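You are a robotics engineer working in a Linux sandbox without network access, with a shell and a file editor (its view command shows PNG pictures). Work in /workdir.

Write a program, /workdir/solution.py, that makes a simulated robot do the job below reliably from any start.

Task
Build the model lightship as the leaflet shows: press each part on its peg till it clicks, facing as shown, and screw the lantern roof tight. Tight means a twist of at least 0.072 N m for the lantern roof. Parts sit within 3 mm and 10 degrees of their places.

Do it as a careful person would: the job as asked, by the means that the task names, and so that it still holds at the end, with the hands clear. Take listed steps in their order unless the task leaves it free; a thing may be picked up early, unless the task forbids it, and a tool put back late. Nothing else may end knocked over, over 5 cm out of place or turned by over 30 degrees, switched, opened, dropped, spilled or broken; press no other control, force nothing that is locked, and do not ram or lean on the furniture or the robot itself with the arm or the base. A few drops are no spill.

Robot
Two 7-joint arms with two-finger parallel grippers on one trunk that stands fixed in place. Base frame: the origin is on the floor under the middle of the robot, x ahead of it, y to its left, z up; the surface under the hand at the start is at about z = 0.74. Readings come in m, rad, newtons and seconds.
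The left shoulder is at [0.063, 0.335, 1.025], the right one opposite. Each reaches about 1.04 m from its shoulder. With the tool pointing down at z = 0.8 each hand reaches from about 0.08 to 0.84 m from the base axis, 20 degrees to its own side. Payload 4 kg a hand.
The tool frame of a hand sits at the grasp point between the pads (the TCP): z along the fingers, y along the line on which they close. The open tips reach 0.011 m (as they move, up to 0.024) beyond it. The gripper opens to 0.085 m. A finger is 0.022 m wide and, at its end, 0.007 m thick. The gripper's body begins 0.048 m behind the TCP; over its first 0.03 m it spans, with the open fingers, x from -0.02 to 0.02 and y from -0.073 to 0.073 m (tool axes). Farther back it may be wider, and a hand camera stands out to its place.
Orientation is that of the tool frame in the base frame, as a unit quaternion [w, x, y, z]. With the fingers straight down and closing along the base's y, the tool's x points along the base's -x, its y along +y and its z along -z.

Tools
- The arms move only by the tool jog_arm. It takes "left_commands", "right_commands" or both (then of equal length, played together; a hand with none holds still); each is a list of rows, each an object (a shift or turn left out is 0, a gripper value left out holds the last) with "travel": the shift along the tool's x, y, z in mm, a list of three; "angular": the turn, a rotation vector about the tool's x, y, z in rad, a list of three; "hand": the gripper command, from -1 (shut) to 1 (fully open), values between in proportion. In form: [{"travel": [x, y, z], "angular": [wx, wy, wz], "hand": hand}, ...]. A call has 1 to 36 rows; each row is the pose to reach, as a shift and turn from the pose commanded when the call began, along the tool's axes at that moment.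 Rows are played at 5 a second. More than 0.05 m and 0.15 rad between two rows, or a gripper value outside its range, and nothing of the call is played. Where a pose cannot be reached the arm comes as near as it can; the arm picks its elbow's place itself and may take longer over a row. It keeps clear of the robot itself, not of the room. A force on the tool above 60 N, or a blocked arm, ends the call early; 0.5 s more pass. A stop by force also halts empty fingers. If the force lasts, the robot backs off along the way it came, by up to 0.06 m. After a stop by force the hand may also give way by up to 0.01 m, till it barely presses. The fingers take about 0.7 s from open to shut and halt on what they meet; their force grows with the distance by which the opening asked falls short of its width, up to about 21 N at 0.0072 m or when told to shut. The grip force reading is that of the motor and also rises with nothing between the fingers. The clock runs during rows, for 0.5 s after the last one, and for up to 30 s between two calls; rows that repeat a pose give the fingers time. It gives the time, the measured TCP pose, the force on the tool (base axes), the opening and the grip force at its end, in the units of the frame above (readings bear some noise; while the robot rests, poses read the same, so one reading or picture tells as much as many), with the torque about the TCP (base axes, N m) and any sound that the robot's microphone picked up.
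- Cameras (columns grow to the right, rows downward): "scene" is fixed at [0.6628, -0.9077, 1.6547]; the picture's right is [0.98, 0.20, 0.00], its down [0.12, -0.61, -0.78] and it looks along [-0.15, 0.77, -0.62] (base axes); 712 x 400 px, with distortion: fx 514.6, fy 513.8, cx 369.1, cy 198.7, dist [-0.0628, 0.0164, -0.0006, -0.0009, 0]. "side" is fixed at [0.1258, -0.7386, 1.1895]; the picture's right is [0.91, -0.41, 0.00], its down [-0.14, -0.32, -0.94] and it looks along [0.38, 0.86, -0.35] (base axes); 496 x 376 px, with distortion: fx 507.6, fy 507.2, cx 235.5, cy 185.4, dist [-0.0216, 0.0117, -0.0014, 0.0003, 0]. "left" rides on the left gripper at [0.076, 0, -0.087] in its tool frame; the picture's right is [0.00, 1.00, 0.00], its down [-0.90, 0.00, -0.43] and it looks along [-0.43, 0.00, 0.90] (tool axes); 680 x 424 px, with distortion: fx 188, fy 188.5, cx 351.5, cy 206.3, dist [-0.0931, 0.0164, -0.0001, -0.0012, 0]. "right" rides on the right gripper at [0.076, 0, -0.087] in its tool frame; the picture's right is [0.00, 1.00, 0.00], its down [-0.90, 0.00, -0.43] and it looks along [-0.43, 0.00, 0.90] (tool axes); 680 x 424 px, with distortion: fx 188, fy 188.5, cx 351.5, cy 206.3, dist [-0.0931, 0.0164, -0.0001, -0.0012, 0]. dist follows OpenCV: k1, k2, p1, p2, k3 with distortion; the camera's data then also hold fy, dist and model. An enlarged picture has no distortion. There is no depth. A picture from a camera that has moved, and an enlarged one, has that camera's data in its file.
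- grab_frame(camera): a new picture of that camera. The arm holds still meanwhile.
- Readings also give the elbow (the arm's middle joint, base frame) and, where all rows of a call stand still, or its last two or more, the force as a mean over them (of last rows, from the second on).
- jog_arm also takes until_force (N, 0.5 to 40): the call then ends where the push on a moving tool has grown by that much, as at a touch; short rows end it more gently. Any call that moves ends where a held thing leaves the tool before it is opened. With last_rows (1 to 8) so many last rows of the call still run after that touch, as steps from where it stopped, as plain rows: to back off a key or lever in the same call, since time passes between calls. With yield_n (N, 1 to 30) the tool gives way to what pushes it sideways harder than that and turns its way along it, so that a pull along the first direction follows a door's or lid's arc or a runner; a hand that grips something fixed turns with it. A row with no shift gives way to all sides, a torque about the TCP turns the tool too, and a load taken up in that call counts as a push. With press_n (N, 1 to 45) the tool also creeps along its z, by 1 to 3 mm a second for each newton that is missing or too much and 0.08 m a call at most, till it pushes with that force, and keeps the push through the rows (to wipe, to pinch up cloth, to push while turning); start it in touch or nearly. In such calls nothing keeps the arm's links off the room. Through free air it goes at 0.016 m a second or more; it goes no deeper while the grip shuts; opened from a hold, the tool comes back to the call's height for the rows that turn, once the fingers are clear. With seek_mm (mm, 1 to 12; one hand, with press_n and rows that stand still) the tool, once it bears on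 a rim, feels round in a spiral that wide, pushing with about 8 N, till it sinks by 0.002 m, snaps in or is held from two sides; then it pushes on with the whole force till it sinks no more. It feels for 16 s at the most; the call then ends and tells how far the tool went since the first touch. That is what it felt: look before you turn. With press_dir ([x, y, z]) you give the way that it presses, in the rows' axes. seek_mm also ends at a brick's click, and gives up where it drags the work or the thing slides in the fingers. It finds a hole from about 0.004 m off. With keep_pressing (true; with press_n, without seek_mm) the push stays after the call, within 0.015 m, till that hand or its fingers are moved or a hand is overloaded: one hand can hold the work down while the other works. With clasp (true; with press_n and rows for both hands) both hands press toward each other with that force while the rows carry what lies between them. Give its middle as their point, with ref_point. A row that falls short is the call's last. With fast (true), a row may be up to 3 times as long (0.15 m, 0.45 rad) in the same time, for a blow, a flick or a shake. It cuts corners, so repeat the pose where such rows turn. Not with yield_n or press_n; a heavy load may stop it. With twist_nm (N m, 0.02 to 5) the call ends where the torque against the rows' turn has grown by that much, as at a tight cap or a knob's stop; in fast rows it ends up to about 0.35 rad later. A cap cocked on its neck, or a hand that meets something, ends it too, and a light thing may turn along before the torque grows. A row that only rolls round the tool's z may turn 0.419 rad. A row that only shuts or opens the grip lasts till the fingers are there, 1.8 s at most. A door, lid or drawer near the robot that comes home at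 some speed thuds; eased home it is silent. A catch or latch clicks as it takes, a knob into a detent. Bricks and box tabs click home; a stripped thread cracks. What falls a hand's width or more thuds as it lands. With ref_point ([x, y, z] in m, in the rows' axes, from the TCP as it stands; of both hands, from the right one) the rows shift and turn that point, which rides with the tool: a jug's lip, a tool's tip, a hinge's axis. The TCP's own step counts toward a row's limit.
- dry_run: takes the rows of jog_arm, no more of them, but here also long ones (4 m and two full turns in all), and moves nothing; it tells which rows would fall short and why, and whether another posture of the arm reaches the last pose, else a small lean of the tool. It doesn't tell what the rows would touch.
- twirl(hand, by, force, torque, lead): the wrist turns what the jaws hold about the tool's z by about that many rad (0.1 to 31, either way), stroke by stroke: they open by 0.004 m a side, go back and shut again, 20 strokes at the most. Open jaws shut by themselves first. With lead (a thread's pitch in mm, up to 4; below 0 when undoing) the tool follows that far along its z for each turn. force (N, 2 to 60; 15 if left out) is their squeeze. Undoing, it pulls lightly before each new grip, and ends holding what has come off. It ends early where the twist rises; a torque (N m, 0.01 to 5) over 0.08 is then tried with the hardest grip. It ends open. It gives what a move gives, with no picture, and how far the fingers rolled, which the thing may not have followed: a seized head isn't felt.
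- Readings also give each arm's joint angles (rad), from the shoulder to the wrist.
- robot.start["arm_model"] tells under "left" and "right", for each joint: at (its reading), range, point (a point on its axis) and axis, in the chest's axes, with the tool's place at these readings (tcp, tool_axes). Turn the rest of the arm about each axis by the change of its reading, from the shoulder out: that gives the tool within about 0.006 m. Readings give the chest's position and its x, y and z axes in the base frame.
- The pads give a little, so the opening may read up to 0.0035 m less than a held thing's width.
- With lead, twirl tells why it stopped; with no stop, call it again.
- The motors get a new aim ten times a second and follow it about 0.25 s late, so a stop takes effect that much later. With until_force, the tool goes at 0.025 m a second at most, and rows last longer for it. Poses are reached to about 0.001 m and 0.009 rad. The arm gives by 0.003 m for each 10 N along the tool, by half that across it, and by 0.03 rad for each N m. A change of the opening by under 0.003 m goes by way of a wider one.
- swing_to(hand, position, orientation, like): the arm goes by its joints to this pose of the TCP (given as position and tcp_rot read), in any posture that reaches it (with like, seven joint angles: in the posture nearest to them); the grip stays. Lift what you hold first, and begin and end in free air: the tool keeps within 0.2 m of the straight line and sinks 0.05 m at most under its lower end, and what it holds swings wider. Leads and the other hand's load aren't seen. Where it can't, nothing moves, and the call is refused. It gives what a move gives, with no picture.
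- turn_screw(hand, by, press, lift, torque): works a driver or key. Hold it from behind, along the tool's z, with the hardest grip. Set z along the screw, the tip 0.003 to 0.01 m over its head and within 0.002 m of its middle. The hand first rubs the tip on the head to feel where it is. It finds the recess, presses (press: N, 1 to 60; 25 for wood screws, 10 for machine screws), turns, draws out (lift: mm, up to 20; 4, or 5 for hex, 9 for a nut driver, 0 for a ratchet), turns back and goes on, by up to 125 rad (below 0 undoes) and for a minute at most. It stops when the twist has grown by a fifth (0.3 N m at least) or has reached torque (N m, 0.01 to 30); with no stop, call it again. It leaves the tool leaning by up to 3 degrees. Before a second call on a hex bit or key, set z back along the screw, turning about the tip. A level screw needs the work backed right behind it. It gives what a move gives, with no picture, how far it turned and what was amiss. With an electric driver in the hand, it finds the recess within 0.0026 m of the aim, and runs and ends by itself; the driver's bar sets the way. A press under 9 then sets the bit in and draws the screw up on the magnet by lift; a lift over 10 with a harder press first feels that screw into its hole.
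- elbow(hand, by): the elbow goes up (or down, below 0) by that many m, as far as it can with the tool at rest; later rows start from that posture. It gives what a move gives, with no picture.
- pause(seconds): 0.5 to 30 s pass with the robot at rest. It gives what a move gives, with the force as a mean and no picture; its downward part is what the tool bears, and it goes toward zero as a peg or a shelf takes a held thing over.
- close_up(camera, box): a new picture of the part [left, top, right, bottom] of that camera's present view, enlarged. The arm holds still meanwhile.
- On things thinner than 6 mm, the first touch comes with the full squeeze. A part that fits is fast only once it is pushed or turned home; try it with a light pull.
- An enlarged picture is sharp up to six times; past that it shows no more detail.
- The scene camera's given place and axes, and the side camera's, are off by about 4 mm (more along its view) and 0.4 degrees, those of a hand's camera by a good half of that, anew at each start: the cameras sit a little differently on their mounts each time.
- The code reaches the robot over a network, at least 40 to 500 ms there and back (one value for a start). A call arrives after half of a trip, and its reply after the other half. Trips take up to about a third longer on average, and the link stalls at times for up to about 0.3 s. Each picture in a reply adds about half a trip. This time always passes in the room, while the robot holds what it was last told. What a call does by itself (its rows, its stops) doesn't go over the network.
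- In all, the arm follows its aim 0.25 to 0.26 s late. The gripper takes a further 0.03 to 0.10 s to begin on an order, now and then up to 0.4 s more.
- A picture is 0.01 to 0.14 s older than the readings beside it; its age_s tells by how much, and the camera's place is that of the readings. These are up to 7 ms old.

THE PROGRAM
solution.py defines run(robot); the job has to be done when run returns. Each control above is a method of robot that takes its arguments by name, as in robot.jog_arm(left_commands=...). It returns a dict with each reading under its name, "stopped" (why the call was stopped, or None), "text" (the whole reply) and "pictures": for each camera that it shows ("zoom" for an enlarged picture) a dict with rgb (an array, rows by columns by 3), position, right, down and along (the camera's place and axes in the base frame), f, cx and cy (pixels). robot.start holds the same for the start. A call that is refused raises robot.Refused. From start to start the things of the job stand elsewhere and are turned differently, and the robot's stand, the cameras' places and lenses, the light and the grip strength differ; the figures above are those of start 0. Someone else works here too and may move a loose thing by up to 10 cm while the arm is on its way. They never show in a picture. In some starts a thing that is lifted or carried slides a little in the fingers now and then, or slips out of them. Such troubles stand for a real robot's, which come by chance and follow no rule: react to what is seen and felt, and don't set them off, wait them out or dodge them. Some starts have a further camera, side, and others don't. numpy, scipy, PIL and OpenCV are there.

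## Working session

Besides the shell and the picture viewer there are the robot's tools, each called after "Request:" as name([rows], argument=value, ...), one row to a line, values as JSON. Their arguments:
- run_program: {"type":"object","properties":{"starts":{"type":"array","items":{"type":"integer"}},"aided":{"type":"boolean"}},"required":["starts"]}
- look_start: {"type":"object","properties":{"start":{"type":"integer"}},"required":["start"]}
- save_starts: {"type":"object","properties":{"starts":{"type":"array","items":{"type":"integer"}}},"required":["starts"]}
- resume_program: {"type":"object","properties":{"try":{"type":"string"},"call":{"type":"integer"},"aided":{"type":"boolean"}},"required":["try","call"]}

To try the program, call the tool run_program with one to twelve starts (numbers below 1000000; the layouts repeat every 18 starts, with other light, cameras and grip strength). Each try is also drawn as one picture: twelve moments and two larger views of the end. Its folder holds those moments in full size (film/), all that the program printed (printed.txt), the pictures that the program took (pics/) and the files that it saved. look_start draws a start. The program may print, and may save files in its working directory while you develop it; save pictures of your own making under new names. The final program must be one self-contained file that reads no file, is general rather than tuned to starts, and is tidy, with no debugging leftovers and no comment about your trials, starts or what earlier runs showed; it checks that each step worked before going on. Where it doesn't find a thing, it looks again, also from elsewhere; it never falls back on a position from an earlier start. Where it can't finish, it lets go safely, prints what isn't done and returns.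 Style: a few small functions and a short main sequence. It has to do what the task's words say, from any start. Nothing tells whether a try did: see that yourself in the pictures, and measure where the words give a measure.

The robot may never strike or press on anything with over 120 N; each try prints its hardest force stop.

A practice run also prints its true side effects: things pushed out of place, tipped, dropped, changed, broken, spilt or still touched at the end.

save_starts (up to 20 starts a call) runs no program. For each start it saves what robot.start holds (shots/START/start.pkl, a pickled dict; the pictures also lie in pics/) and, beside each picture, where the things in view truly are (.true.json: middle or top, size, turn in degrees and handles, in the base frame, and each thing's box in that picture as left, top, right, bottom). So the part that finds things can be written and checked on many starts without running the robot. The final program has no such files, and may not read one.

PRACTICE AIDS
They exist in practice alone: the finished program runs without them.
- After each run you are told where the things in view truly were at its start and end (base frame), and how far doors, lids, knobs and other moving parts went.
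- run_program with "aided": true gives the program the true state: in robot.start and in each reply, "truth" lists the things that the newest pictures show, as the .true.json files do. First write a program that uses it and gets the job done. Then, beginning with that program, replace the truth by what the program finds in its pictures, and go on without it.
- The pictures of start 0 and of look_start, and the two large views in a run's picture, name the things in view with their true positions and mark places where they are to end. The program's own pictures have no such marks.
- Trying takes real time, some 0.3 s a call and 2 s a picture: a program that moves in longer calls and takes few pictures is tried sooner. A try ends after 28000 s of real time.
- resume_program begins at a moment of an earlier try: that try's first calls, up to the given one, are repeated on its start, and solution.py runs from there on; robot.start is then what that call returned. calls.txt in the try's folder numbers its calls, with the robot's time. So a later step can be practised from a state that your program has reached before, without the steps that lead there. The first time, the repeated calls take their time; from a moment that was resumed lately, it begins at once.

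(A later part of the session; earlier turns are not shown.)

```bash
cd /workdir && cat src/c_fit.py src/d_hand.py
```

```text
# ---------------------------------------------------------------- fitting shapes to pictures

# A colour is a stretch of log(red / green), log(yellow / blue) and a range of log brightness.
COLOURS = {
    "black": ((-0.06, 0), (0.02, 0.03), 0, 4.3), "grey": ((0, -0.02), (0.04, 0.12), 4.0, 5.3),
    "white": ((-0.06, 0.02), (0.05, 0.13), 4.3, 6), "brown": ((0, 0), (0.35, 0.6), 0, 4.4),
    "red": ((0.45, 0.3), (1.3, 0.85), 0, 5), "orange": ((0.38, 0.65), (0.56, 1.1), 3.5, 5.2),
    "yellow": ((0.12, 0.7), (0.2, 1.5), 3.3, 5.4), "green": ((-0.62, 0.22), (-1.1, 0.17), 0, 4.6),
    "blue": ((-0.3, -0.42), (-0.6, -0.8), 0, 4.8), "sea": ((-0.12, -0.1), (-0.62, -0.5), 4.0, 5.1),
    "sage": ((-0.2, 0.05), (-0.28, 0.04), 4.0, 5), "tan": ((0.17, 0.52), (0.28, 0.76), 3.4, 4.9),
    "wood": ((0.12, 0.3), (0.22, 0.52), 4.3, 5.4), "mat": ((-0.26, 0.02), (-0.42, -0.03), 3.7, 4.9),
    "glass": ((-0.17, 0), (0.08, 0.22), 3.8, 5.1), "slate": ((-0.12, -0.16), (-0.2, -0.26), 3.9, 4.8)}


class View:
    """An enlarged (undistorted) picture and the pose of the camera that took it."""

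    def __init__(self, picture, mount=np.eye(4)):
        u, _, vt = np.linalg.svd(np.array([picture["right"], picture["down"], picture["along"]], float).T)
        self.given = pose(picture["position"], u @ vt)
        self.camera = self.given @ mount
        self.f, self.centre = picture["f"], np.array([picture["cx"], picture["cy"]])
        self.rgb = np.asarray(picture["rgb"])
        self.size = np.array(self.rgb.shape[1::-1])
        smooth = cv2.GaussianBlur(self.rgb.astype(np.float32), (0, 0), 0.9)
        self.tone = cv2.transform(np.sqrt(smooth / 255), np.array([[1 / 3] * 3, [1, -1, 0], [0.4, 0.4, -0.8]]))
        self.chroma = cv2.transform(np.log(smooth + 10), np.array([[1, -1, 0], [0.5, 0.5, -1], [1 / 3] * 3]))
        self.layers = {}

    @property
    def eye(self):
        return self.camera[:3, 3]

    def pixels(self, points):
        q = apply(inverse(self.camera), points)
        return q[..., :2] / np.maximum(q[..., 2:], 1e-4) * self.f + self.centre

    def on_plane(self, pixels, z):
        q = (np.asarray(pixels, float) - self.centre) / self.f
        ray = np.concatenate([q, np.ones_like(q[..., :1])], -1) @ self.camera[:3, :3].T
        return self.eye + ray * ((z - self.eye[2]) / ray[..., 2:])

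    def scale(self, point):
        """Pixels to a metre at that point."""
        return self.f / max(apply(inverse(self.camera), point)[2], 0.01)

    def shows(self, pixels, margin=2):
        return ((pixels > margin) & (pixels < self.size - 1 - margin)).all(-1)

    def coloured(self, colour):
        """How like that colour each pixel is, from 0 to 1."""
        a, b, dark, bright = map(np.float32, COLOURS[colour])
        off, light = self.chroma[..., :2] - a, self.chroma[..., 2]
        off = off - (off @ (b - a) / np.sum((b - a) ** 2)).clip(0, 1)[..., None] * (b - a)
        return 1 / (1 + (np.sum(off ** 2, -1) / 0.1 ** 2 + (light - light.clip(dark, bright)) ** 2 / 0.25 ** 2) ** 2)

    def layer(self, name, shrink):
        """A colour's map, or that of the edges' directions (as doubled angles), at a smaller size."""
        if (name, shrink) not in self.layers:
            image = self.tone if name == "edges" else self.coloured(name)
            image = cv2.resize(image, None, fx=1 / shrink, fy=1 / shrink, interpolation=cv2.INTER_AREA)
            if name == "edges":
                x, y = (cv2.Sobel(image, -1, *order, scale=1 / 8) for order in ((1, 0), (0, 1)))
                xx, yy, xy = (x * x).sum(2), (y * y).sum(2), (x * y).sum(2)
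                image = cv2.GaussianBlur(np.dstack([xx - yy, 2 * xy]) / (xx + yy + 0.018 ** 2)[..., None], (0, 0), 0.6)
            self.layers[name, shrink] = image
        return self.layers[name, shrink]

    def probe(self, name, points, shifts, grain):
        """That layer at each of the points under each of the shifts."""
        shrink = 2 ** (round(2 * np.log2(max(grain * self.scale(points[0]), 1))) / 2)
        x, y, z = (np.add.outer(a, b, dtype=np.float32) for a, b in zip(
            apply(inverse(self.camera), points).T, self.camera[:3, :3].T @ shifts.T))
        u, v = (c / z * float(self.f / shrink) + float((m + 0.5) / shrink - 0.5) for c, m in zip((x, y), self.centre))
        return cv2.remap(self.layer(name, shrink), u, v, cv2.INTER_LINEAR)


def sample(image, pixels):
    pixels = pixels.astype(np.float32)
    return cv2.remap(image, pixels[..., 0], pixels[..., 1], cv2.INTER_LINEAR, borderMode=cv2.BORDER_REPLICATE)


def in_sight(view, shape, T, rows, covers, most):
    """Those of the rows (which begin with a point of the shape) that the view shows."""
    rows = thinned(rows[view.shows(view.pixels(apply(T, rows[:, :3])))], 3 * most)
    for cover, place, grow in [(shape, T, -0.15 * MM)] + [(cover, place, 0.5 * MM) for cover, place in covers]:
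        rows = rows[~cover.hides(apply(inverse(place) @ T, rows[:, :3]), apply(inverse(place), view.eye), grow)]
    return thinned(rows, most)


def seen_edges(view, shape, T, covers=(), most=500):
    return in_sight(view, shape, T, shape.outline(apply(inverse(T), view.eye)), covers, most)


def drawn(view, edges, T):
    """Those edge points in the base frame, as pixels, and their normals in the picture."""
    points = apply(T, edges[:, :3])
    pixels = view.pixels(points)
    ahead = view.pixels(apply(T, edges[:, :3] + MM * edges[:, 3:])) - pixels
    return points, pixels, ahead[:, ::-1] * [1, -1] / np.linalg.norm(ahead, axis=1, keepdims=True)


def edge_offsets(view, pixels, normals, reach):
    """How far along each normal the picture's nearest clear edge lies, and how clear it is (0 to 1)."""
    steps = np.arange(-np.ceil(reach) - 2, np.ceil(reach) + 3)
    along = normals[:, None, ::-1] * [1, -1]
    lines = pixels[:, None] + steps[:, None] * normals[:, None]
    tone = sum(sample(view.tone, lines + k * along) for k in (-1.2, 0, 1.2)) / 3
    slope = np.linalg.norm(tone[:, 2:] - tone[:, :-2], axis=2) / 2
    before, here, after = slope[:, :-2], slope[:, 1:-1], slope[:, 2:]
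    merit = here / (here + 0.03) * (here >= np.maximum(before, after)) * np.exp(-(steps[2:-2] / reach) ** 2)
    best = np.arange(len(pixels)), merit.argmax(1)
    bend = np.minimum(before[best] - 2 * here[best] + after[best], -1e-9)
    offsets = steps[2:-2][best[1]] + np.clip((before[best] - after[best]) / (2 * bend), -0.5, 0.5)
    return offsets, (merit[best] > 0) * here[best] ** 2 / (here[best] ** 2 + 0.008 ** 2)


def evidence(view, edges, T, reach):
    """Normal equations for the shift and turn that would lay the edges on the picture's, and each edge's weight."""
    if not len(edges):
        return np.zeros((6, 6)), np.zeros(6), np.zeros(0)
    points, pixels, normals = drawn(view, edges, T)
    scale = view.scale(points.mean(0))
    reach = max(reach * scale, 2.0)
    offsets, clear = edge_offsets(view, pixels, normals, reach)
    weights = clear / (1 + (offsets / (0.45 * reach)) ** 2) ** 2
    q = apply(inverse(view.camera), points)
    pushes = np.c_[normals, -np.sum(normals * q[:, :2] / q[:, 2:], axis=1)] * view.f / q[:, 2:] @ view.camera[:3, :3].T
    J = np.c_[pushes, np.cross(points - T[:3, 3], pushes)]
    noise = max(0.4 * MM * scale, 1.0)
    return J.T * weights @ J / noise ** 2, J.T @ (weights * offsets) / noise ** 2, weights


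def difference(T, start):
    return np.r_[T[:3, 3] - start[:3, 3], rotvec(T @ inverse(start))]


def leeway(shift, turn, axes=np.eye(3)):
    """How firmly a pose is known, from its likely shifts (mm) and turns (rad) along those axes."""
    both = np.kron(np.eye(2), axes)
    return both @ np.diag(np.r_[np.multiply(shift, MM), turn] ** -2.0) @ both.T


def standing(turn=0.5):
    return leeway((10, 10, 0.02), (1e-4, 1e-4, turn))


def fit(views, shape, T, firmness, covers=(), reach=1.5 * MM):
    """Move a shape onto the edges in the views."""
    start = T
    for spans in np.geomspace(reach, 0.25 * MM, 9).reshape(3, 3):
        seen = [seen_edges(view, shape, T, covers) for view in views]
        for span in spans:
            H, g = firmness, firmness @ difference(start, T)
            for view, edges in zip(views, seen):
                more = evidence(view, edges, T, span)
                H, g = H + more[0], g + more[1]
            T = nudged(T, np.linalg.solve(H, g))
    return T


def support(view, shape, T, covers=()):
    """The share of the shape's edges that the view bears out."""
    weights = evidence(view, seen_edges(view, shape, T, covers), T, 0.3 * MM)[2]
    return weights.sum() / max(len(weights), 30)


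# ---------------------------------------------------------------- searching pictures for shapes

def edge_match(views, shape, T, shifts, grain, covers):
    """How well the pictures' edges follow the shape's under each shift."""
    total, count = np.zeros(len(shifts)), 0
    for view in views:
        points, _, (a, b) = *(found := drawn(view, seen_edges(view, shape, T, covers, 120), T))[:2], found[2].T
        if len(points):
            doubled = np.float32([a * a - b * b, 2 * a * b]).T
            total += (view.probe("edges", points, shifts, grain) @ doubled[:, :, None]).sum(0)[:, 0]
            count += len(points)
    return total.clip(0) / max(count, 30)


def colour_match(views, shape, T, shifts, grain, covers):
    """How much of the shape has its own colour in the pictures under each shift."""
    total, count = np.full(len(shifts), 0.8), 2
    for view in views:
        faces = in_sight(view, shape, T, shape.faces(apply(inverse(T), view.eye)), covers, 60)
        for index in np.unique(faces[:, 6]):
            points = apply(T, faces[faces[:, 6] == index, :3])
            total += view.probe(shape.colours[int(index)], points, shifts, grain).sum(0)
        count += len(faces)
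    return total / count


def match(views, shape, T, shifts, grain, covers=(), least_colour=0.0):
    colours = colour_match(views, shape, T, shifts, grain, covers)
    edges = edge_match(views, shape, T, shifts, grain, covers) if colours.max() > least_colour else 0
    return colours * (0.1 + edges)


def lattice(*reaches, step):
    """Points a step apart that reach that far each way along x, y and z."""
    axes = [np.arange(-(reach // step), reach // step + 1) * step for reach in (*reaches, 0)[:3]]
    return np.stack(np.meshgrid(*axes), -1).reshape(-1, 3)


def sweep(views, shape, T, reach, turn, covers=(), axes=np.eye(3)):
    """The best match within that reach along the axes and that turn about the upright, from coarse to fine."""
    step = max(reach) / 12
    while True:
        step = max(step, 0.5 * MM)
        shifts = lattice(*reach, step=step) @ axes.T
        count = min(int(np.ceil(turn * shape.spread / (2 * step))), 12)
        poses = [nudged(T, np.r_[0, 0, 0, 0, 0, yaw]) for yaw in np.linspace(-turn, turn, 2 * count + 1)]
        scores = np.array([match(views, shape, turned, shifts, 0.7 * step, covers) for turned in poses])
        i, k = np.unravel_index(scores.argmax(), scores.shape)
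        T = nudged(poses[i], np.r_[shifts[k], 0, 0, 0])
        if step == 0.5 * MM:
            return T
        reach, turn, step = np.minimum(reach, 2.1 * step), turn / max(count, 2), step / 2.5


def likeness(views, shape, T, covers=()):
    """How well the pictures bear the shape out at that pose."""
    return match(views, shape, T, np.zeros((1, 3)), 0.6 * MM, covers)[0]


def facing_views(views, point):
    """The three views that show the point nearest to their middle."""
    offsets = np.array([np.abs(view.pixels(point) / view.size - 0.5).max() for view in views])
    return [views[i] for i in np.argsort(offsets)[:3] if offsets[i] < 0.46]


def polish(views, shape, T, reach, turn, covers):
    """The best pose near a rough one, after how well the shape shows there and stands out from its ground."""
    views = facing_views(views, apply(T, shape.middle))
    T = fit(views, shape, sweep(views, shape, T, (reach, reach), turn, covers), standing(turn + 1e-4), covers, MM)
    around = 2.2 * shape.spread * np.array([upright((0, 0, 0), a)[:3, 0] for a in np.arange(8) * np.pi / 4])
    return likeness(views, shape, T, covers) * (1 - colour_match(views, shape, T, around, 2 * MM, covers).mean()), T


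def search(views, shape, stances, middle, reach, possible, covers=(), most=5):
    """The likeliest poses of the shape at the possible spots round that middle, each with its likeness.

    Stances are its ways to stand, as poses over the base frame's origin.
    """
    step = max(2 * MM, shape.spread / 9)
    tile, rows = lattice(16.5 * step, 16.5 * step, step=step), []
    for centre in middle + lattice(*np.add(reach, 16 * step), step=33 * step):
        shifts = tile[possible(centre + tile)]
        seen = facing_views(views, centre + apply(stances[0], shape.middle))[:2]
        for i, stance in enumerate(stances if seen and len(shifts) else ()):
            scores = match(seen, shape, pose(centre) @ stance, shifts, 0.7 * step, covers, least_colour=0.3)
            if i == 0 and scores.max() < 0.03:
                break
            rows += [(scores[k], i, *(centre + shifts[k])) for k in np.argsort(-scores)[:40]]
    rows, found = np.array(sorted(rows, reverse=True)).reshape(-1, 5), []
    while len(rows) and len(found) < most:
        here, guesses = np.linalg.norm(rows[:, 2:] - rows[0, 2:], axis=1) < 0.8 * shape.spread + 5 * MM, []
        for T in (pose(spot) @ stances[int(i)] for _, i, *spot in rows[here]):
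            if len(guesses) < 3 and all(np.linalg.norm(difference(T, guess)[3:]) > 0.6 for guess in guesses):
                guesses.append(T)
        turn = 0.3 * (len(stances) > 1)
        found.append(max((polish(views, shape, T, 3 * step, turn, covers) for T in guesses), key=itemgetter(0)))
        rows = rows[~here]
    return sorted(found, key=itemgetter(0), reverse=True)


# ---------------------------------------------------------------- moving a hand

UPPER_ARM, FOREARM, WRIST_TO_TCP, FULL_OPENING = 0.421, 0.314, 0.309, 0.085
CAMERA = pose([0.0758, 0, -0.0868], [-0.3488, -0.3488, 1.5427])


class Mishap(Exception):
    """Something did not go as planned, and calls for a fresh look and another go."""


def pointing(heading, tilt=0.0):
    """The tool pointing down with its camera toward the heading, the fingers tilted that way."""
    return Rotation.from_euler("ZXY", [heading, np.pi, tilt]).as_matrix()


def raised(T, by):
    return pose(T[:3, 3] + [0, 0, by], T[:3, :3])


class Hand:
    """One arm with its gripper, its camera and the part that it holds."""

    def __init__(self, robot, side):
        self.robot, self.side, self.sign = robot, side, 1 if side == "left" else -1
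        self.shoulder = np.array(robot.start["chest position"]) + robot.start["arm_model"][side]["point"][1]
        self.home, self.other_home = (pose([0.36, 0.36 * s - 0.02, 1.08], pointing(0)) for s in (self.sign, -self.sign))
        self.lens, self.mount, self.bias = robot.start["pictures"][side], np.eye(4), np.zeros(6)
        self.part, self.held, self.grasp, self.heard = None, None, None, ""
        self.note(robot.start)

    def note(self, reply):
        w, x, y, z = reply[self.side + "_tcp_rot"]
        self.reading = pose(reply[self.side + "_position"], Rotation.from_quat([x, y, z, w]).as_matrix())
        self.opening, self.reply = reply[self.side + "_opening"], reply
        self.heard += str(reply.get("heard") or "")
        if self.part:
            self.part.pose = self.tool @ self.held
            if self.opening < 2 * MM:
                raise Mishap(f"the {self.part.kind.name} slipped out of the fingers")
        return reply["stopped"]

    @property
    def tool(self):
        return nudged(self.reading, self.bias)

    def fingers(self):
        return fingers(round(self.opening / MM)), self.tool

    def bearing(self, tool):
        """The direction from the shoulder to the wrist, and the wrist's offset from the shoulder."""
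        arm = apply(tool, [0, 0, -WRIST_TO_TCP]) - self.shoulder
        return np.arctan2(arm[1], arm[0]), arm

    def forearm(self, tool):
        """The forearm's axes in this pose, with the elbow up."""
        bearing, arm = self.bearing(tool)
        span = np.linalg.norm(arm)
        bend = np.arccos(np.clip((FOREARM ** 2 + span ** 2 - UPPER_ARM ** 2) / (2 * FOREARM * span), -1, 1))
        return Rotation.from_euler("ZY", [bearing, bend - np.arcsin(arm[2] / span)]).as_matrix()

    def strain(self, tool):
        """How near the arm is to a limit, or to the other arm at its home, in this pose: 1 and more is too much."""
        x, y, z = (self.forearm(tool).T @ tool[:3, :3]).T
        arm, other = self.bearing(tool)[1], (self.other_home[:3, 3] - self.shoulder)[:2]
        apart = min(np.linalg.norm(other - arm[:2] * min(1, other @ arm[:2] / (arm[:2] @ arm[:2]))),
                    np.linalg.norm((self.other_home - tool)[:2, 3]))
        flex, twist, roll = np.arccos(z[0]), np.arctan2(z[1], -z[2]), np.arctan2(y[0], x[0])
        return max(abs(np.linalg.norm(arm) - 0.495) / 0.232, abs(flex - 1.05) / 0.92, abs(twist) / 1.3,
                   abs(roll) / 2.75, 0.23 / (apart + MM))

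    def raise_elbow(self):
        """Bring the elbow back up if it has swung aside."""
        top = apply(self.tool, [0, 0, -WRIST_TO_TCP]) - FOREARM * self.forearm(self.tool)[:, 0]
        if np.linalg.norm(top - self.reply[self.side + "_elbow"]) > 0.11:
            self.note(self.robot.elbow(hand=self.side, by=0.2))

    def unfold(self):
        """Swing home by the joints, into the posture with the elbow up."""
        like = [0.15 + 0.05 * self.sign, 0.2, 0.1 + 0.1 * self.sign, 1.6, 0, 1.35, 0]
        self.note(self.robot.swing_to(hand=self.side, position=self.home[:3, 3].tolist(),
                                      orientation=[0, 1, 0, 0], like=like))

    def between(self, a, b, step=45 * MM):
        """Poses along the straight way from a to b; the wrist rolls the way round that it can."""
        ends = []
        for T in (a, b):
            axis = np.cross([0, 0, -1], T[:3, 2])
            lean = axis / np.sinc(np.arccos(np.clip(-T[2, 2], -1, 1)) / np.pi)
            bearing = self.bearing(T)[0]
            ends.append(np.r_[T[:3, 3], lean, bearing + wrap(yaw_of(pose(turn=-lean) @ T) - bearing)])
        change = ends[1] - ends[0]
        count = int(max(np.linalg.norm(change[:3]) / step, np.linalg.norm(change[3:]) / 0.14)) + 1
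        return [pose(p[:3], p[3:6]) @ pose(turn=pointing(p[6])) for p in np.linspace(*ends, count + 1)[1:]]

    def play(self, poses, opening=None, **options):
        """Go through the poses, a row each; returns why the arm stopped early, or None."""
        grip = {} if opening is None else {"hand": float(np.clip(2 * opening / FULL_OPENING - 1, -1, 1))}
        for first in range(0, len(poses), 21):
            steps = [inverse(self.tool) @ T for T in poses[first:first + 21]]
            rows = [{"travel": (T[:3, 3] / MM).tolist(), "angular": rotvec(T).tolist(), **grip} for T in steps]
            if self.note(self.robot.jog_arm(**{self.side + "_commands": rows}, **options)):
                return self.reply["stopped"]
            if np.linalg.norm((self.tool - poses[first + len(rows) - 1])[:3, 3]) > 15 * MM:
                return "it fell short"
        return None

    def move(self, *targets, opening=None, step=45 * MM, **options):
        poses = []
        for a, b in zip((self.tool, *targets), targets):
            poses += self.between(a, b, step) + [b]
        return self.play(poses, opening, **options)

    def settle(self, target, point=(0, 0, 0), within=0.3 * MM):
        """Edge toward the target until that point of the tool stands over its place."""
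        for _ in range(6):
            error = apply(target, point) - apply(self.tool, point)
            if np.linalg.norm(error[:2]) < within:
                break
            self.play([pose(0.45 * error) @ self.tool])

    def grip(self, opening):
        self.play([self.tool], opening)

    def shoot(self, box):
        return View(self.robot.close_up(camera=self.side, box=box)["pictures"]["zoom"], self.mount)

    def look(self, points):
        """An enlarged picture that takes in the points, with the arm at rest."""
        self.note(self.robot.pause(seconds=0.5))
        lens = self.lens
        q = apply(inverse(self.tool @ CAMERA @ self.mount), points)
        q = (q[:, :2] / q[:, 2:].clip(0.02)).clip(-1.6, 1.6)
        r2 = (q ** 2).sum(1, keepdims=True)
        pixels = q * (1 + lens["dist"][0] * r2 + lens["dist"][1] * r2 ** 2) * lens["f"] + [lens["cx"], lens["cy"]]
        size = np.array(lens["rgb"].shape[1::-1])
        half = size * np.clip((np.ptp(pixels, axis=0) / size).max(), 1 / 6, 0.9) / 2
        middle = ((pixels.min(0) + pixels.max(0)) / 2).clip(half, size - 1 - half)
        view = self.shoot(np.r_[middle - half, middle + half].round().astype(int).tolist())
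        self.bias = difference(view.given @ inverse(CAMERA), self.reading)
        self.note(self.reply | {"heard": None})
        return view

    def calibrate(self, views):
        """Learn how the camera sits on its mount from views of the open fingers."""
        for view in views:
            view.camera = CAMERA
        shifts = lattice(9 * MM, 9 * MM, 9 * MM, step=MM)
        T = pose(shifts[edge_match(views, OPEN_PADS, np.eye(4), shifts, 0.7 * MM, ()).argmax()])
        T = fit(views, OPEN_PADS, T, leeway((3, 3, 3), (0.003,) * 3), reach=MM)
        self.mount = inverse(T @ CAMERA) @ CAMERA
```

```bash
cd /workdir && cat src/e_scene.py src/f_plan.py
```

```text
# ---------------------------------------------------------------- what stands where

MIDDLE, REACH, CELL = np.array([0.6, 0.1, 0]), (0.42, 0.56), 6 * MM


@dataclass(eq=False)
class Thing:
    shape: Shape
    pose: np.ndarray
    kind: Kind = None

    def box(self, margin):
        """The corners of a box round it."""
        return apply(self.pose, list(product(*zip(self.shape.low - margin, self.shape.high + margin))))

    def points(self):
        return apply(self.pose, np.vstack([self.shape.skin[:, :3], self.shape.edges[::3, :3]]))

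    def stands_on(self, spots, margin):
        """Which of the spots on the table it takes up."""
        outline = ConvexHull(apply(self.pose, self.shape.corners)[:, :2]).equations
        return (spots[..., :2] @ outline[:, :2].T + outline[:, 2]).max(-1) < margin


def standing_ways(kind):
    foot = TABLE + (RACK.high[2] if kind is MAST else 0)
    return [upright((0, 0, foot), yaw) for yaw in np.arange(0, kind.period - 0.01, np.pi / 12)] or [upright((0, 0, foot))]


def locate(views, shape, guess, reach, turn):
    """The pose of a large thing on the table from a rough guess, which may be the wrong way round."""
    rough = sweep(views, shape, guess, reach, turn)
    poses = [sweep(views, shape, rough @ pose(turn=(0, 0, yaw)), (0.02, 0.02), 0.05) for yaw in (0, np.pi)]
    return fit(views, shape, max(poses, key=partial(likeness, views, shape)), standing())


class Scene:
    """The ship as built so far, the loose parts, and all else that is in the way."""

    def __init__(self, views):
        across = upright(MIDDLE + [0, 0, TABLE], -np.pi / 2)
        self.ship = Thing(HULL, locate(views, HULL, across, (0.2, 0.2), np.pi / 2))
        behind = upright(self.ship.pose[:3, 3] + [0.12, 0, 0])
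        self.leaflet = Thing(LEAFLET, locate(views, LEAFLET, behind, (0.08, 0.12), 0.4))
        self.steps, self.parts, self.racks, self.false_finds = list(STEPS), [], [], []
        self.map_table(views)
        self.find_parts(views)

    def map_table(self, views):
        """Find where the table is bare, and put up points for the walls, cards and boxes that bound it."""
        shifts = lattice(*REACH, step=CELL)
        cells = (MIDDLE + shifts).reshape(len(np.unique(shifts[:, 1])), -1, 3)
        bare = np.max([view.probe(colour, np.array([MIDDLE + [0, 0, TABLE]]), shifts, CELL / 2)[0]
                       for view in views for colour in ("wood", "mat", "slate")], 0).reshape(cells.shape[:2]) > 0.6
        blocked = cv2.morphologyEx(np.uint8(~bare), cv2.MORPH_CLOSE, np.ones((3, 3)))
        self.blocked = cv2.morphologyEx(blocked, cv2.MORPH_OPEN, np.ones((9, 9))) > 0
        self.blocked |= self.leaflet.stands_on(cells, 0)
        near, self.wall = cells[~self.blocked, 0].min(), cells[~self.blocked, 1].max()
        things = self.blocked & (cells[..., 0] > near + 0.03) & ~self.leaflet.stands_on(cells, 0.025)
        count, labels, sizes, _ = cv2.connectedComponentsWithStats(np.uint8(things))
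        tall = things & (sizes[labels, cv2.CC_STAT_WIDTH] * CELL > 0.16)
        rim = things & ~cv2.erode(np.uint8(things), np.ones((3, 3))).astype(bool)
        layers = [cells[rim & (tall | (z < 0.09))] + [0, 0, TABLE + z] for z in np.arange(0, 0.45, 0.01)]
        self.clutter = np.vstack(layers + [cells[things & ~tall] + [0, 0, TABLE + 0.085]])

    def find_ship(self, views):
        self.ship.pose = locate(views, self.ship.shape, self.ship.pose, (0.12, 0.12), 0.8)

    def find_parts(self, views):
        """Search the views afresh for all the parts that are still to be mounted."""
        self.parts = []
        for kind in PLAINEST_FIRST:
            count = sum(kind is wanted for wanted, _ in self.steps)
            found = search(views, kind.shape, standing_ways(kind), MIDDLE, REACH, self.vacant, most=count + 2) if count else []
            wrong = [spot for other, spot in self.false_finds if other is kind]
            found = [T for score, T in found if score > 0.15 and all(np.linalg.norm(T[:3, 3] - w) > 0.01 for w in wrong)]
            self.parts += [Thing(kind.shape, T, kind) for T in found[:count]]
        masts = [part.pose[:3, 3] for part in self.loose(MAST)]
        if len(masts) == 2 and not self.racks:
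            (x, y, _), (dx, dy, _) = np.mean(masts, 0), masts[1] - masts[0]
            self.racks = [Thing(RACK, upright((x, y, TABLE), np.arctan2(dy, dx)))]

    def loose(self, kind):
        return [part for part in self.parts if part.kind is kind]

    def vacant(self, spots, margin=4 * MM, but=None):
        """Which of the spots are on the table and not taken up by anything known."""
        column, row = (np.round((spots - MIDDLE)[:, :2] / CELL) + np.array(self.blocked.shape[::-1]) // 2).astype(int).T
        vacant = ~self.blocked[row.clip(0, len(self.blocked) - 1), column.clip(0, self.blocked.shape[1] - 1)]
        for thing in self.things(but):
            if vacant.any() and np.linalg.norm((spots - thing.pose[:3, 3])[:, :2], axis=1).min() < 2 * thing.shape.radius + margin:
                vacant &= ~thing.stands_on(spots, margin)
        return vacant

    def free_spot(self, near, but):
        """A roomy spot on the table near that one."""
        spots = near + lattice(0.15, 0.2, step=0.01)
        taken = cKDTree(self.obstacles(but)[:, :2]).query(spots[:, :2])[0]
        merit = np.minimum(taken, 0.08) - 0.15 * np.linalg.norm(spots - near, axis=1)
        merit -= sum(~self.vacant(spots + [dx, 0, 0], but=but) for dx in (-0.06, 0))
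        return spots[merit.argmax()]

    def things(self, but=None):
        return [thing for thing in [self.ship, self.leaflet, *self.parts] if thing is not but]

    def obstacles(self, but=None):
        points = np.vstack([self.clutter] + [thing.points() for thing in self.things(but) + self.racks])
        return points[np.unique((points / (3 * MM)).round() @ [1e6, 1e3, 1], return_index=True)[1]]

    def covers(self, but=None):
        return [(thing.shape, thing.pose) for thing in self.things(but)]

    def skyline(self, but=None):
        """The height that clears everything that somebody might have moved."""
        return max(thing.pose[2, 3] + thing.shape.high[2] for thing in [self.ship, *self.parts] if thing is not but)

    def seat(self):
        """Where the next part belongs."""
        return self.ship.pose @ pose(np.multiply(self.steps[0][1], MM))

    def around_seat(self, peg):
        """The next part's peg, or else the rest of the ship, in the frame of the seat."""
        return Shape(*[(colour, points) for colour, points in shifted(self.ship.shape.solids, -np.array(self.steps[0][1]))
                       if peg == (colour == "grey" and np.linalg.norm(points[:, :2].mean(0)) < 3 < points[:, 2].max())])

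    def peg(self):
        return self.around_seat(peg=True)

    def build(self, part):
        self.parts.remove(part)
        self.ship.shape = Shape(*self.ship.shape.solids, *shifted(part.shape.solids, self.steps.pop(0)[1]))


# ---------------------------------------------------------------- choosing grips and ways

@dataclass(eq=False)
class Grasp:
    """A way to hold a part: the tool's pose in the part's frame."""
    hand: Hand
    tool: np.ndarray
    width: float
    opening: float
    cost: float


@dataclass(eq=False)
class Move:
    """A part's way from one pose to another in one grasp."""
    cost: float = np.inf
    part: Thing = None
    grasp: Grasp = None
    start: np.ndarray = None
    goal: np.ndarray = None
    final: bool = True


def grasps(kind, hands, tilts):
    for hand, (rank, (closing, width, middle)), side, height, tilt, spare in product(
            hands, enumerate(kind.grips), (90, -90) if kind.period else (90,), kind.heights, tilts, (14, 7)):
        turn = pointing(np.radians(closing + side), tilt)
        tip = turn @ [8 * np.sin(tilt), 0, 5] + middle * upright((0, 0, 0), np.radians(closing))[:3, 0]
        tip[2] = height + 11 * abs(np.sin(tilt))
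        cost = 3 * rank + 12 * abs(tilt) + 0.1 * (height - kind.heights[0]) + 0.2 * (14 - spare)
        yield Grasp(hand, pose(tip * MM - turn[:, 2] * tip_of(width * MM), turn), width * MM, (width + spare) * MM, cost)


def alike(kind, T):
    """The poses in which the part stands just as it does at T."""
    return [T @ pose(turn=(0, 0, yaw)) for yaw in np.arange(0, 6.28, kind.period or np.pi / 12)]


def room(tool, opening, points):
    """How far the hand, in this pose, keeps from the points."""
    local = apply(inverse(tool), points)
    local = local[(np.abs(local[:, :2]) < 0.13).all(1) & (local[:, 2] < 0.05)]
    return min(fingers(round(opening / MM)).gap(local), WRIST.gap(local))


def screened(tool, spot, points):
    """Whether any of the points stands between the camera and the spot."""
    sight = (tool @ CAMERA)[:3, 3] - spot
    shares = ((points - spot) @ sight / (sight @ sight)).clip(0.2, 1)
    return (np.linalg.norm(points - spot - shares[:, None] * sight, axis=1) < 9 * MM).any()


def best_stance(grasp, poses, points):
    """Of the part's poses, the one at which this grasp is easiest, and its cost."""
    strains = [max(grasp.hand.strain(raised(T @ grasp.tool, z)) for z in (0, 0.06)) for T in poses]
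    points = points[(points[:, 2] > poses[0][2, 3] + MM) & (np.abs(points[:, :2] - poses[0][:2, 3]) < 0.35).all(1)]
    best = np.inf, None
    for i in np.argsort(strains):
        tool = poses[i] @ grasp.tool
        cost = 3 * strains[i] ** 8 + 0.3 * abs(wrap(yaw_of(tool) - grasp.hand.bearing(tool)[0]))
        if strains[i] < 1 and cost < best[0]:
            gap = min(room(raised(tool, z), grasp.opening, points) for z in (0, 15 * MM, 40 * MM))
            cost += max(0, 9 - gap / MM) ** 2 * 0.2 if gap > MM else np.inf
            cost += 1.5 * screened(raised(tool, 0.05), poses[i][:3, 3], points)
            best = min(best, (cost, poses[i]), key=itemgetter(0))
    return best


def plan_move(hands, part, start, goals, points, tilts=range(-40, 41, 8)):
    """The cheapest way to take a part from the start to one of the goals."""
    best = Move()
    for grasp in sorted(grasps(part.kind, hands, np.radians(tilts)), key=attrgetter("cost")):
        if grasp.cost >= best.cost:
            break
        pick = best_stance(grasp, alike(part.kind, start), points)
        if grasp.cost + pick[0] < best.cost:
            place = best_stance(grasp, goals, points)
            best = min(best, Move(grasp.cost + pick[0] + place[0], part, grasp, pick[1], place[1]), key=attrgetter("cost"))
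    return best


def plan(hands, scene, part):
    """The part's next move: onto the ship, or first to a handier spot on the table."""
    points, seats = scene.obstacles(part), alike(part.kind, scene.seat())
    tilts = [0] if part.kind is ROOF else range(-40, 41, 8)
    direct = plan_move(hands, part, part.pose, seats, points, tilts)
    if direct.cost < 9:
        return direct
    spot = scene.free_spot(np.array([0.36, 0, TABLE]), part)
    stops = [upright(spot, yaw) for yaw in np.arange(0, part.kind.period or 0.1, np.pi / 6)]
    onward = [plan_move(hands, part, stop, seats, points, tilts).cost for stop in stops]
    goals = [T for stop, cost in zip(stops, onward) if cost < min(onward) + 1 for T in alike(part.kind, stop)]
    relay = plan_move(hands, part, part.pose, goals, points) if goals else Move()
    relay.cost, relay.final = relay.cost + min(onward) + 4, False
    return min(direct, relay, key=attrgetter("cost"))


def clear(hand, tool, points):
    """Whether the arm reaches that pose, with the hand and its load clear of the points."""
    if hand.part and hand.part.shape.encloses(apply(inverse(tool @ hand.held), points), 8 * MM).any():
        return False
    return hand.strain(tool) < 1.03 and room(tool, hand.opening, points) > 8 * MM


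def travel(hand, scene, target, opening=None):
    """Go to the target over everything that is in the way."""
    body = hand.fingers()[0].corners
    body = np.vstack([body, apply(hand.held, hand.part.shape.corners)]) if hand.part else body
    points, floor = scene.obstacles(hand.part), scene.skyline(hand.part) + 12 * MM
    inside = pose([0.42, (hand.tool[1, 3] + target[1, 3]) / 2, 0], pointing(hand.bearing(target)[0]))
    for stops, height in product(([], [inside]), floor + np.arange(0, 0.17, 0.02)):
        way = [raised(T, max(0, height - apply(T, body)[:, 2].min())) for T in [hand.tool, *stops, target]]
        poses = [T for a, b in zip(way, way[1:]) for T in hand.between(a, b, 20 * MM)]
        if all(clear(hand, T, points[points[:, 2] > height - 12 * MM]) for T in poses[:-1]):
            break
    else:
        print("no clear way")  #D
        way = [raised(T, max(0, floor - apply(T, body)[:, 2].min())) for T in [hand.tool, inside, target]]
    if hand.move(*way, target, opening=opening):
        raise Mishap(f"the {hand.side} arm was stopped on its way")
    hand.raise_elbow()


def park(hands, scene):
    for hand in hands:
        if np.linalg.norm(difference(hand.tool, hand.home)) > 0.05:
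            travel(hand, scene, hand.home)
```

```bash
cd /workdir && cat src/g_look.py src/h_work.py src/z_main.py harness.py mk.sh
```

```text
# ---------------------------------------------------------------- looking

STATIONS = [(0.28, 0), (0.43, 0), (0.57, 0.05), (0.69, 0.2)]


def survey(hands, aside=0.0):
    """Pictures of the whole table from above; the first round also calibrates the cameras."""
    views = []
    for hand, lanes in zip(hands, ((0.34, 0.1), (-0.2,))):
        pictures, pads, fresh = [], [], np.allclose(hand.mount, np.eye(4))
        for (turn, y), k in product(zip((1, -1), lanes), range(len(STATIONS))):
            x, tilt = STATIONS[::turn][k]
            if hand.move(pose([x - abs(aside), y + aside, 1.06], pointing(0, tilt))):
                raise Mishap(f"the {hand.side} arm was stopped on its way")
            pictures.append(hand.shoot([216, 40, 488, 210]))
            if fresh and turn == 1 and k > 1:
                pads.append(hand.shoot([251, 215, 451, 340]))
        if fresh:
            hand.calibrate(pads)
        for view in pictures:
            view.camera = view.given @ hand.mount
        views += pictures
        hand.move(hand.home)
        hand.raise_elbow()
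    return views


def look_again(hands, scene, aside):
    """Find the ship and the loose parts afresh."""
    park(hands, scene)
    views = survey(hands, aside)
    scene.find_ship(views)
    scene.find_parts(views)
    trace("scene", scene=scene)  #D


def over(part, grasp):
    """The pose from which to look at a part before taking it and after letting it go."""
    tool = part.pose @ grasp.tool
    return raised(tool, max(50 * MM, part.pose[2, 3] + part.shape.high[2] - tool[2, 3] + 35 * MM))


def sight_part(hand, scene, part):
    """Take a close look at a loose part and correct its pose."""
    kind, covers = part.kind, [hand.fingers(), *scene.covers(part)]
    view = hand.look(part.box(15 * MM))
    stances = [upright((0, 0, part.pose[2, 3]), yaw_of(T)) for T in standing_ways(kind)]
    found = search([view], kind.shape, stances, part.pose[:3, 3] * [1, 1, 0], (0, 0), partial(scene.vacant, but=part), covers, 2)
    trace("pre", hand=hand, view=view, part=part, found=found)  #D
    if not found or found[0][0] < 0.2:
        scene.false_finds.append((kind, part.pose[:3, 3]))
        raise Mishap(f"the {kind.name} is not where it was")
    part.pose = min(alike(kind, found[0][1]) if kind.period else [pose(found[0][1][:3, 3], part.pose[:3, :3])],
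                    key=lambda T: np.linalg.norm(difference(T, part.pose)))


def sight_load(hand, view):
    """Correct the pose of the held part."""
    part, covers = hand.part, [hand.fingers()]
    axes = upright((0, 0, 0), yaw_of(hand.tool))[:3, :3]
    T = sweep([view], part.shape, part.pose, (4 * MM, MM), 0.1 * bool(part.kind.period), covers, axes)
    T = fit([view], part.shape, T, leeway((1, 1, 0.02), (0.002, 0.002, 0.05 if part.kind.period else 1e-4), axes), covers, MM)
    trace("load", hand=hand, view=view, part=part, T=T, covers=covers)  #D
    hand.held, part.pose = inverse(hand.tool) @ T, T


def sight_ship(hand, scene, view, covers):
    """Correct the pose of the ship, going by the next peg above all."""
    ship, firmness = scene.ship, leeway((2, 2, 0.02), (1e-4, 1e-4, 0.003))
    before = scene.seat()  #D
    ship.pose = fit([view], ship.shape, sweep([view], ship.shape, ship.pose, (6 * MM, 6 * MM), 0, covers), firmness, covers, MM)
    seat = scene.seat()
    peg = fit([view], scene.peg(), seat, leeway((0.3, 0.3, 0.02), (1e-4,) * 3), [*covers, (scene.around_seat(peg=False), seat)], 0.8 * MM)
    trace("ship", hand=hand, view=view, scene=scene, before=before, peg=peg, covers=covers)  #D
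    ship.pose = peg @ inverse(seat) @ ship.pose


# ---------------------------------------------------------------- handling parts

# Where to try a part on its peg, in mm toward the camera and across: the camera judges the first less well.
TRIALS = [(0, 0), (0, 0), (0.7, 0), (-0.7, 0), (0, 0.5), (0, -0.5), (1.4, 0), (-1.4, 0)]


def pick_up(hand, part, grasp):
    tool = part.pose @ grasp.tool
    hand.grasp = grasp
    if hand.move(raised(tool, 0.03), tool, step=5 * MM, until_force=5):
        raise Mishap(f"the fingers met something beside the {part.kind.name}")
    hand.settle(tool, within=0.7 * MM)
    hand.grip(0)
    trace("grip", hand=hand, tool=tool)  #D
    if abs(hand.opening - grasp.width) > 4 * MM:
        raise Mishap(f"the fingers missed the {part.kind.name}")
    view = hand.look(part.box(5 * MM))
    hand.part, hand.held = part, inverse(hand.tool) @ part.pose
    sight_load(hand, view)
    hand.move(raised(hand.tool, 0.02), step=10 * MM)


def let_go(hand):
    """Open the fingers and draw them off upward."""
    grasp, hand.part, hand.grasp = hand.grasp, None, None
    hand.grip(grasp.opening)
    hand.move(raised(hand.tool, 0.05), step=15 * MM)


def set_down(hand, scene, goal):
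    """Stand the held part on the table."""
    travel(hand, scene, raised(goal, 0.015) @ inverse(hand.held))
    hand.move(raised(goal, -0.006) @ inverse(hand.held), step=1.5 * MM, until_force=3)
    hand.part.pose = upright([*hand.part.pose[:2, 3], TABLE], yaw_of(hand.part.pose))
    let_go(hand)


def viewpoint(hand, scene, goal):
    """A pose over the seat from which both the held part and its peg can be seen."""
    peg, points = scene.peg(), scene.obstacles(hand.part)
    top = apply(goal, [[0, 0, peg.high[2]]])
    back = -upright((0, 0, 0), yaw_of(goal @ inverse(hand.held)))[:3, 0]
    poses = [raised(pose(back * behind * MM) @ goal, peg.high[2] + rise * MM)
             for rise, behind in ((20, 0), (32, 0), (32, 15), (45, 30))]
    for T in poses:
        tool = T @ inverse(hand.held)
        if not hand.part.shape.hides(apply(inverse(T), top), (inverse(T) @ tool @ CAMERA)[:3, 3], 3 * MM)[0]:
            if T is poses[0] or clear(hand, tool, points):
                return tool
    return poses[0] @ inverse(hand.held)


def aim(hand, scene, spin):
    """Look at the held part and its peg together; returns the part's goal."""
    part = hand.part
    view = hand.look(np.vstack([part.box(4 * MM), Thing(scene.peg(), scene.seat()).box(12 * MM)]))
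    sight_load(hand, view)
    sight_ship(hand, scene, view, [hand.fingers(), (part.shape, part.pose)])
    return scene.seat() @ spin


def push_down(hand, goal, depth, force, step):
    """Lower the held part to that height over its goal, or till it bears; returns the height that it got to."""
    hand.move(raised(goal, depth) @ inverse(hand.held), step=step, until_force=force)
    trace("push", hand=hand, goal=goal, force=force)  #D
    return hand.part.pose[2, 3] - goal[2, 3]


def thread_on(hand, goal, length):
    """Get the held part's hole over a peg of that length."""
    ahead = upright((0, 0, 0), yaw_of(hand.tool))[:3, :2]
    for trial in TRIALS:
        spot = pose(ahead @ trial * MM) @ goal
        above = raised(spot, length + 1.5 * MM) @ inverse(hand.held)
        hand.move(pose([*above[:2, 3], max(above[2, 3], hand.tool[2, 3])], above[:3, :3]), above, step=12 * MM)
        hand.settle(above, hand.held[:3, 3])
        trace("above", hand=hand, goal=goal, trial=trial)  #D
        if push_down(hand, spot, length - 6 * MM, 4 if hand.part.kind in SLIDING else 7, 0.8 * MM) < length - 2.5 * MM:
            return
        hand.move(raised(hand.tool, 2 * MM))
    raise Mishap(f"the {hand.part.kind.name} does not go on its peg")


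def press_home(hand, goal):
    """Push the part down its peg till it clicks, or bears if it is one that only slides on."""
    sliding = hand.part.kind in SLIDING
    for force in (5, 8, 11) if sliding else (10, 15, 22):
        if "snap" in hand.heard and not sliding:
            return
        line = pose([*hand.part.pose[:2, 3], goal[2, 3]], hand.part.pose[:3, :3])
        if push_down(hand, line, -8 * MM, force, MM) < 2 * MM and sliding:
            return
    if "snap" not in hand.heard:
        raise Mishap(f"the {hand.part.kind.name} does not go home")


def screw_tight(hand):
    hand.part = None
    for _ in range(5):
        hand.note(hand.robot.twirl(hand=hand.side, by=4 * np.pi, force=15, torque=0.09, lead=1.0))
        trace("twirl", hand=hand)  #D
        if hand.reply["stopped"]:
            return
    raise Mishap("the lantern roof does not get tight")


def check_seated(hand, scene, part):
    covers = [hand.fingers()]
    view = hand.look(Thing(part.shape, scene.seat()).box(15 * MM))
    whole = Shape(*scene.ship.shape.solids, *shifted(part.shape.solids, scene.steps[0][1]))
    ship = sweep([view], whole, scene.ship.pose, (5 * MM, 5 * MM), 0, covers)
    scene.ship.pose = fit([view], whole, ship, leeway((2, 2, 0.02), (1e-4, 1e-4, 0.003)), covers, MM)
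    trace("after", hand=hand, view=view, scene=scene, part=part, covers=covers)  #D


def mount(hand, scene, spin):
    """Fit the held part to the ship, turned on its seat by a spin that leaves it looking the same."""
    part = hand.part
    travel(hand, scene, viewpoint(hand, scene, scene.seat() @ spin))
    goal = aim(hand, scene, spin)
    hand.heard = ""
    thread_on(hand, goal, scene.peg().high[2])
    if part.kind is ROOF:
        push_down(hand, goal, -3 * MM, 4, MM)
        screw_tight(hand)
    else:
        press_home(hand, goal)
    let_go(hand)
    check_seated(hand, scene, part)
    scene.build(part)


def advance(hands, scene):
    """Make one move toward getting the next part mounted."""
    kind = scene.steps[0][0]
    move = min([Move()] + [plan(hands, scene, part) for part in scene.loose(kind)], key=attrgetter("cost"))
    trace("plan", move=move, scene=scene)  #D
    if not move.part:
        raise Mishap(f"no {kind.name} is in sight and in reach")
    part, hand = move.part, move.grasp.hand
    park([other for other in hands if other is not hand], scene)
    part.pose = move.start
    travel(hand, scene, over(part, move.grasp), move.grasp.opening)
    sight_part(hand, scene, part)
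    if np.linalg.norm(difference(part.pose, move.start) / np.repeat([5 * MM, 0.2], 3)) > 1:
        return
    pick_up(hand, part, move.grasp)
    if move.final:
        mount(hand, scene, inverse(scene.seat()) @ move.goal)
    else:
        set_down(hand, scene, move.goal)


def free_hands(hands, scene):
    """Put down whatever the hands still hold, and draw them off."""
    for hand in hands:
        if hand.part and hand.opening > 2 * MM:
            spot = scene.free_spot(np.array([0.36, 0.12 * hand.sign, TABLE]), hand.part)
            stances = [upright(spot, yaw) for yaw in np.arange(0, 6.28, np.pi / 12)]
            set_down(hand, scene, best_stance(hand.grasp, stances, scene.obstacles(hand.part))[1])
        elif hand.grasp:
            let_go(hand)


# ---------------------------------------------------------------- the job

def build(robot, hands, scene):
    """Work through the leaflet's steps, looking afresh after each mishap."""
    goes, upset = 0, False
    while scene.steps and goes < 8:
        left = len(scene.steps)
        try:
            if upset:
                free_hands(hands, scene)
                look_again(hands, scene, 0.02 * (goes % 3 - 1))
            upset = False
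            checkpoint(hands, scene, goes)  #D
            advance(hands, scene)
        except (Mishap, robot.Refused) as mishap:
            print(mishap)
            trace("mishap", hands=hands, scene=scene)  #D
            upset = True
        goes = goes + 1 if len(scene.steps) == left else 0


def run(robot):
    hands = [Hand(robot, "left"), Hand(robot, "right")]
    for hand in reversed(hands):
        hand.unfold()
    scene = Scene(survey(hands))
    trace("scene", scene=scene)  #D
    build(robot, hands, scene)
    park(hands, scene)
    if scene.steps:
        print("not mounted:", ", ".join(kind.name for kind, _ in scene.steps))


# ---- development harness
import pickle, time, traceback, os, json, sys
TRACE=[]; CALLS=[]; CTX={'n0':0}
KINDS={k.name:k for k,_ in STEPS}
def mm(x): return '['+' '.join('%.1f'%v for v in np.ravel(x)*1e3)+']'
def deg(a): return '%.1f'%np.degrees(a)
class Proxy:
    def __init__(s,r): s.r=r; s.start=r.start; s.Refused=r.Refused
    def __getattr__(s,name):
        def call(**kw):
            try: rep=getattr(s.r,name)(**kw)
            except s.Refused as e: CALLS.append((name,kw,{'refused':str(e)})); print('REFUSED',name,e); raise
            CALLS.append((name,kw,rep)); CTX['t']=rep.get('t',CTX.get('t'))
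            if rep.get('truth'): CTX['truth']=rep['truth']
            odd={k:v for k,v in rep.items() if not k.startswith(('left_','right_','left joints','right joints','chest','stopped in row','hardest','stops so')) and k not in('t','text','stopped','truth','pictures') and v!='snap'}
            st=rep.get('stopped')
            if st and 'as was asked' in st: st=None
            if (odd or st) and name not in('twirl','close_up'): print('   !',ncall(),name,st or '',odd or '')
            return rep
        return call
def ncall(): return CTX['n0']+len(CALLS)
def pack(scene):
    return dict(ship=scene.ship.pose,leaflet=scene.leaflet.pose,done=len(STEPS)-len(scene.steps),parts=[(p.kind.name,p.pose) for p in scene.parts],racks=[r.pose for r in scene.racks],blocked=scene.blocked,clutter=scene.clutter,wall=scene.wall)
def built(n): return Shape(*HULL.solids,*[s for k,p in STEPS[:n] for s in shifted(k.shape.solids,p)])
def unpack(d):
    s=Scene.__new__(Scene); s.ship=Thing(built(d['done']),d['ship']); s.leaflet=Thing(LEAFLET,d['leaflet']); s.steps=list(STEPS[d['done']:]); s.false_finds=[]
    s.parts=[Thing(KINDS[n].shape,T,KINDS[n]) for n,T in d['parts']]; s.racks=[Thing(RACK,T) for T in d['racks']]; s.blocked,s.clutter,s.wall=d['blocked'],d['clutter'],d['wall']
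    return s
def checkpoint(hands,scene,goes):
    n=len(STEPS)-len(scene.steps)
    TRACE.append(dict(tag='state',call=ncall(),scene=pack(scene),hands=[(h.mount,h.bias) for h in hands],goes=goes))
    if n>=CTX.get('stop',99): raise KeyboardInterrupt
def true_of(kind,T):
    c=[t for t in CTX.get('truth',[]) if t['name'].endswith(kind.name)]
    if not c: return ''
    m=apply(T,kind.shape.middle); t=min(c,key=lambda t:np.linalg.norm(t['centre'][:2]-m[:2]))
    return ' vs true '+mm(m-t['centre'])+(' '+deg(wrap(yaw_of(T)-np.radians(t['yaw']),kind.period)) if kind.period else '')
def trace(tag,**k):
    h=k.get('hand'); v=k.get('view'); e=dict(tag=tag,call=ncall()); o=None
    if h is not None:
        e.update(side=h.side,tool=h.tool,opening=h.opening,mount=h.mount,held=h.held,t=h.reply['t']); ax=upright((0,0,0),yaw_of(h.tool))[:3,:3]
        F=h.reply[h.side+'_wrist_force']
    if v is not None: e['view']=max(i for i,c in enumerate(CALLS) if c[0]=='close_up')
    if 'part' in k: p=k['part']; e.update(kind=p.kind.name,pose=p.pose)
    if 'scene' in k: sc=k['scene']; e.update(ship=sc.ship.pose,done=len(STEPS)-len(sc.steps))
    if tag=='scene':
        e['scene']=pack(sc); want=[kk.name for kk,_ in sc.steps]
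        for p in sc.parts: want.remove(p.kind.name)
        o=f"ship {mm(sc.ship.pose[:2,3])} {deg(yaw_of(sc.ship.pose))} missing {want} t {CTX['t']} real {time.time()-CTX['t0']:.0f}"
    elif tag=='plan':
        m=k['move']; g=m.grasp; n=len(STEPS)-len(sc.steps)
        print(f'== {n} {sc.steps[0][0].name} call {ncall()} t {CTX.get("t")}',*([] if g is None else [g.hand.side,'final' if m.final else 'RELAY',f'cost {m.cost:.1f} tilt {deg(np.pi-lean_of(g.tool))} w {mm([g.width,g.opening])} head',deg(yaw_of(m.start@g.tool)),deg(yaw_of(m.goal@g.tool)),'at',mm(m.start[:2,3])]))
        if g: e.update(grasp=g.tool,start=m.start,goal=m.goal,final=m.final)
    elif tag=='pre':
        f=e['found']=k['found']; o=' '.join('%.2f'%s for s,_ in f)+(f" d {mm((f[0][1]-p.pose)[:2,3])} {deg(wrap(yaw_of(f[0][1])-yaw_of(p.pose),p.kind.period or 1e-6))}{true_of(p.kind,f[0][1])}" if f else '')
    elif tag=='grip': o=f"{mm(h.opening)} off {mm(difference(h.tool,k['tool'])[:3]@ax)} F {F}"
    elif tag=='load':
        T=e['T']=k['T']; o=f"d {mm((T-p.pose)[:3,3]@ax)} {mm(difference(T,p.pose)[3:]@ax)} like {likeness([v],p.shape,T,k['covers']):.2f} open {mm(h.opening)}{true_of(p.kind,T)}"
    elif tag=='ship':
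        e['peg']=k['peg']; cov=k['covers']
        o=f"d {mm((sc.seat()-k['before'])[:2,3])} like {likeness([v],sc.ship.shape,sc.ship.pose,cov):.2f} peg {mm((k['peg']-sc.seat())[:3,3]@ax)} sup {support(v,sc.peg(),k['peg'],cov+[(sc.around_seat(False),sc.seat())]):.2f}"
    elif tag in('above','push'):
        e.update(goal=k['goal'],pose=h.part.pose,F=F); o=f"{k.get('trial',k.get('force'))} {mm((h.part.pose-k['goal'])[:3,3]@ax)} F {F} {'' if h.reply['stopped'] or tag=='above' else 'free'} {h.heard}"
    elif tag=='twirl': o=f"{h.reply['text'][:200]!r} z {mm(h.tool[2,3]-TABLE)} M {h.reply[h.side+'_moment']} {({a:b for a,b in h.reply.items() if a in('fingers rolled','strokes','heard','stopped')})}"
    elif tag=='after':
        cov=k['covers']+[(sc.ship.shape,sc.ship.pose)]; T=fit([v],p.shape,sweep([v],p.shape,sc.seat(),(1e-4,1e-4,8*MM),0,cov),leeway((.1,.1,2),(1e-4,1e-4,.1)),cov,MM)
        o=f"like {likeness([v],p.shape,sc.seat(),cov):.2f} dz {mm((T-sc.seat())[2,3])} {likeness([v],p.shape,T,cov):.2f}{true_of(p.kind,sc.seat())}"
    TRACE.append(e)
    if o is not None: print('  ',tag,o)
    if tag=='mishap' and CTX.get('halt'): raise KeyboardInterrupt
_run=run
def run(robot):
    CTX['t0']=time.time(); robot=Proxy(robot)
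    try:
        if os.path.exists('/workdir/cfg.json'): CTX.update(json.load(open('/workdir/cfg.json')))
        if robot.start.get('t',1)>0:
            d=pickle.load(open(f"/workdir/runs/{CTX['try']}/trace.pkl",'rb')); st=[e for e in d['trace'] if e['tag']=='state' and e['call']==CTX['call']][0]
            CTX['n0']=st['call']; now=robot.pause(seconds=0.5); robot.start={**d['start'],**{k:v for k,v in now.items() if k!='pictures'}}
            hands=[Hand(robot,'left'),Hand(robot,'right')]
            for h,(m,b) in zip(hands,st['hands']): h.mount,h.bias=m,b
            scene=unpack(st['scene'])
            if 'exp' in CTX: exec(open(CTX['exp']).read(),globals()); experiment(robot,hands,scene)
            else: build(robot,hands,scene); park(hands,scene)
        else: _run(robot)
    except KeyboardInterrupt: print('halted')
    except Exception: print(traceback.format_exc())
    pickle.dump(dict(trace=TRACE,calls=CALLS,start=dict(robot.start)),open('trace.pkl','wb')); print('calls',ncall(),'t',CTX.get('t'),'real',round(time.time()-CTX['t0']))
cd /workdir; cat src/*.py harness.py > solution.py; echo "${1:-{\}}" > cfg.json; cat cfg.json; python -c "import solution"
```

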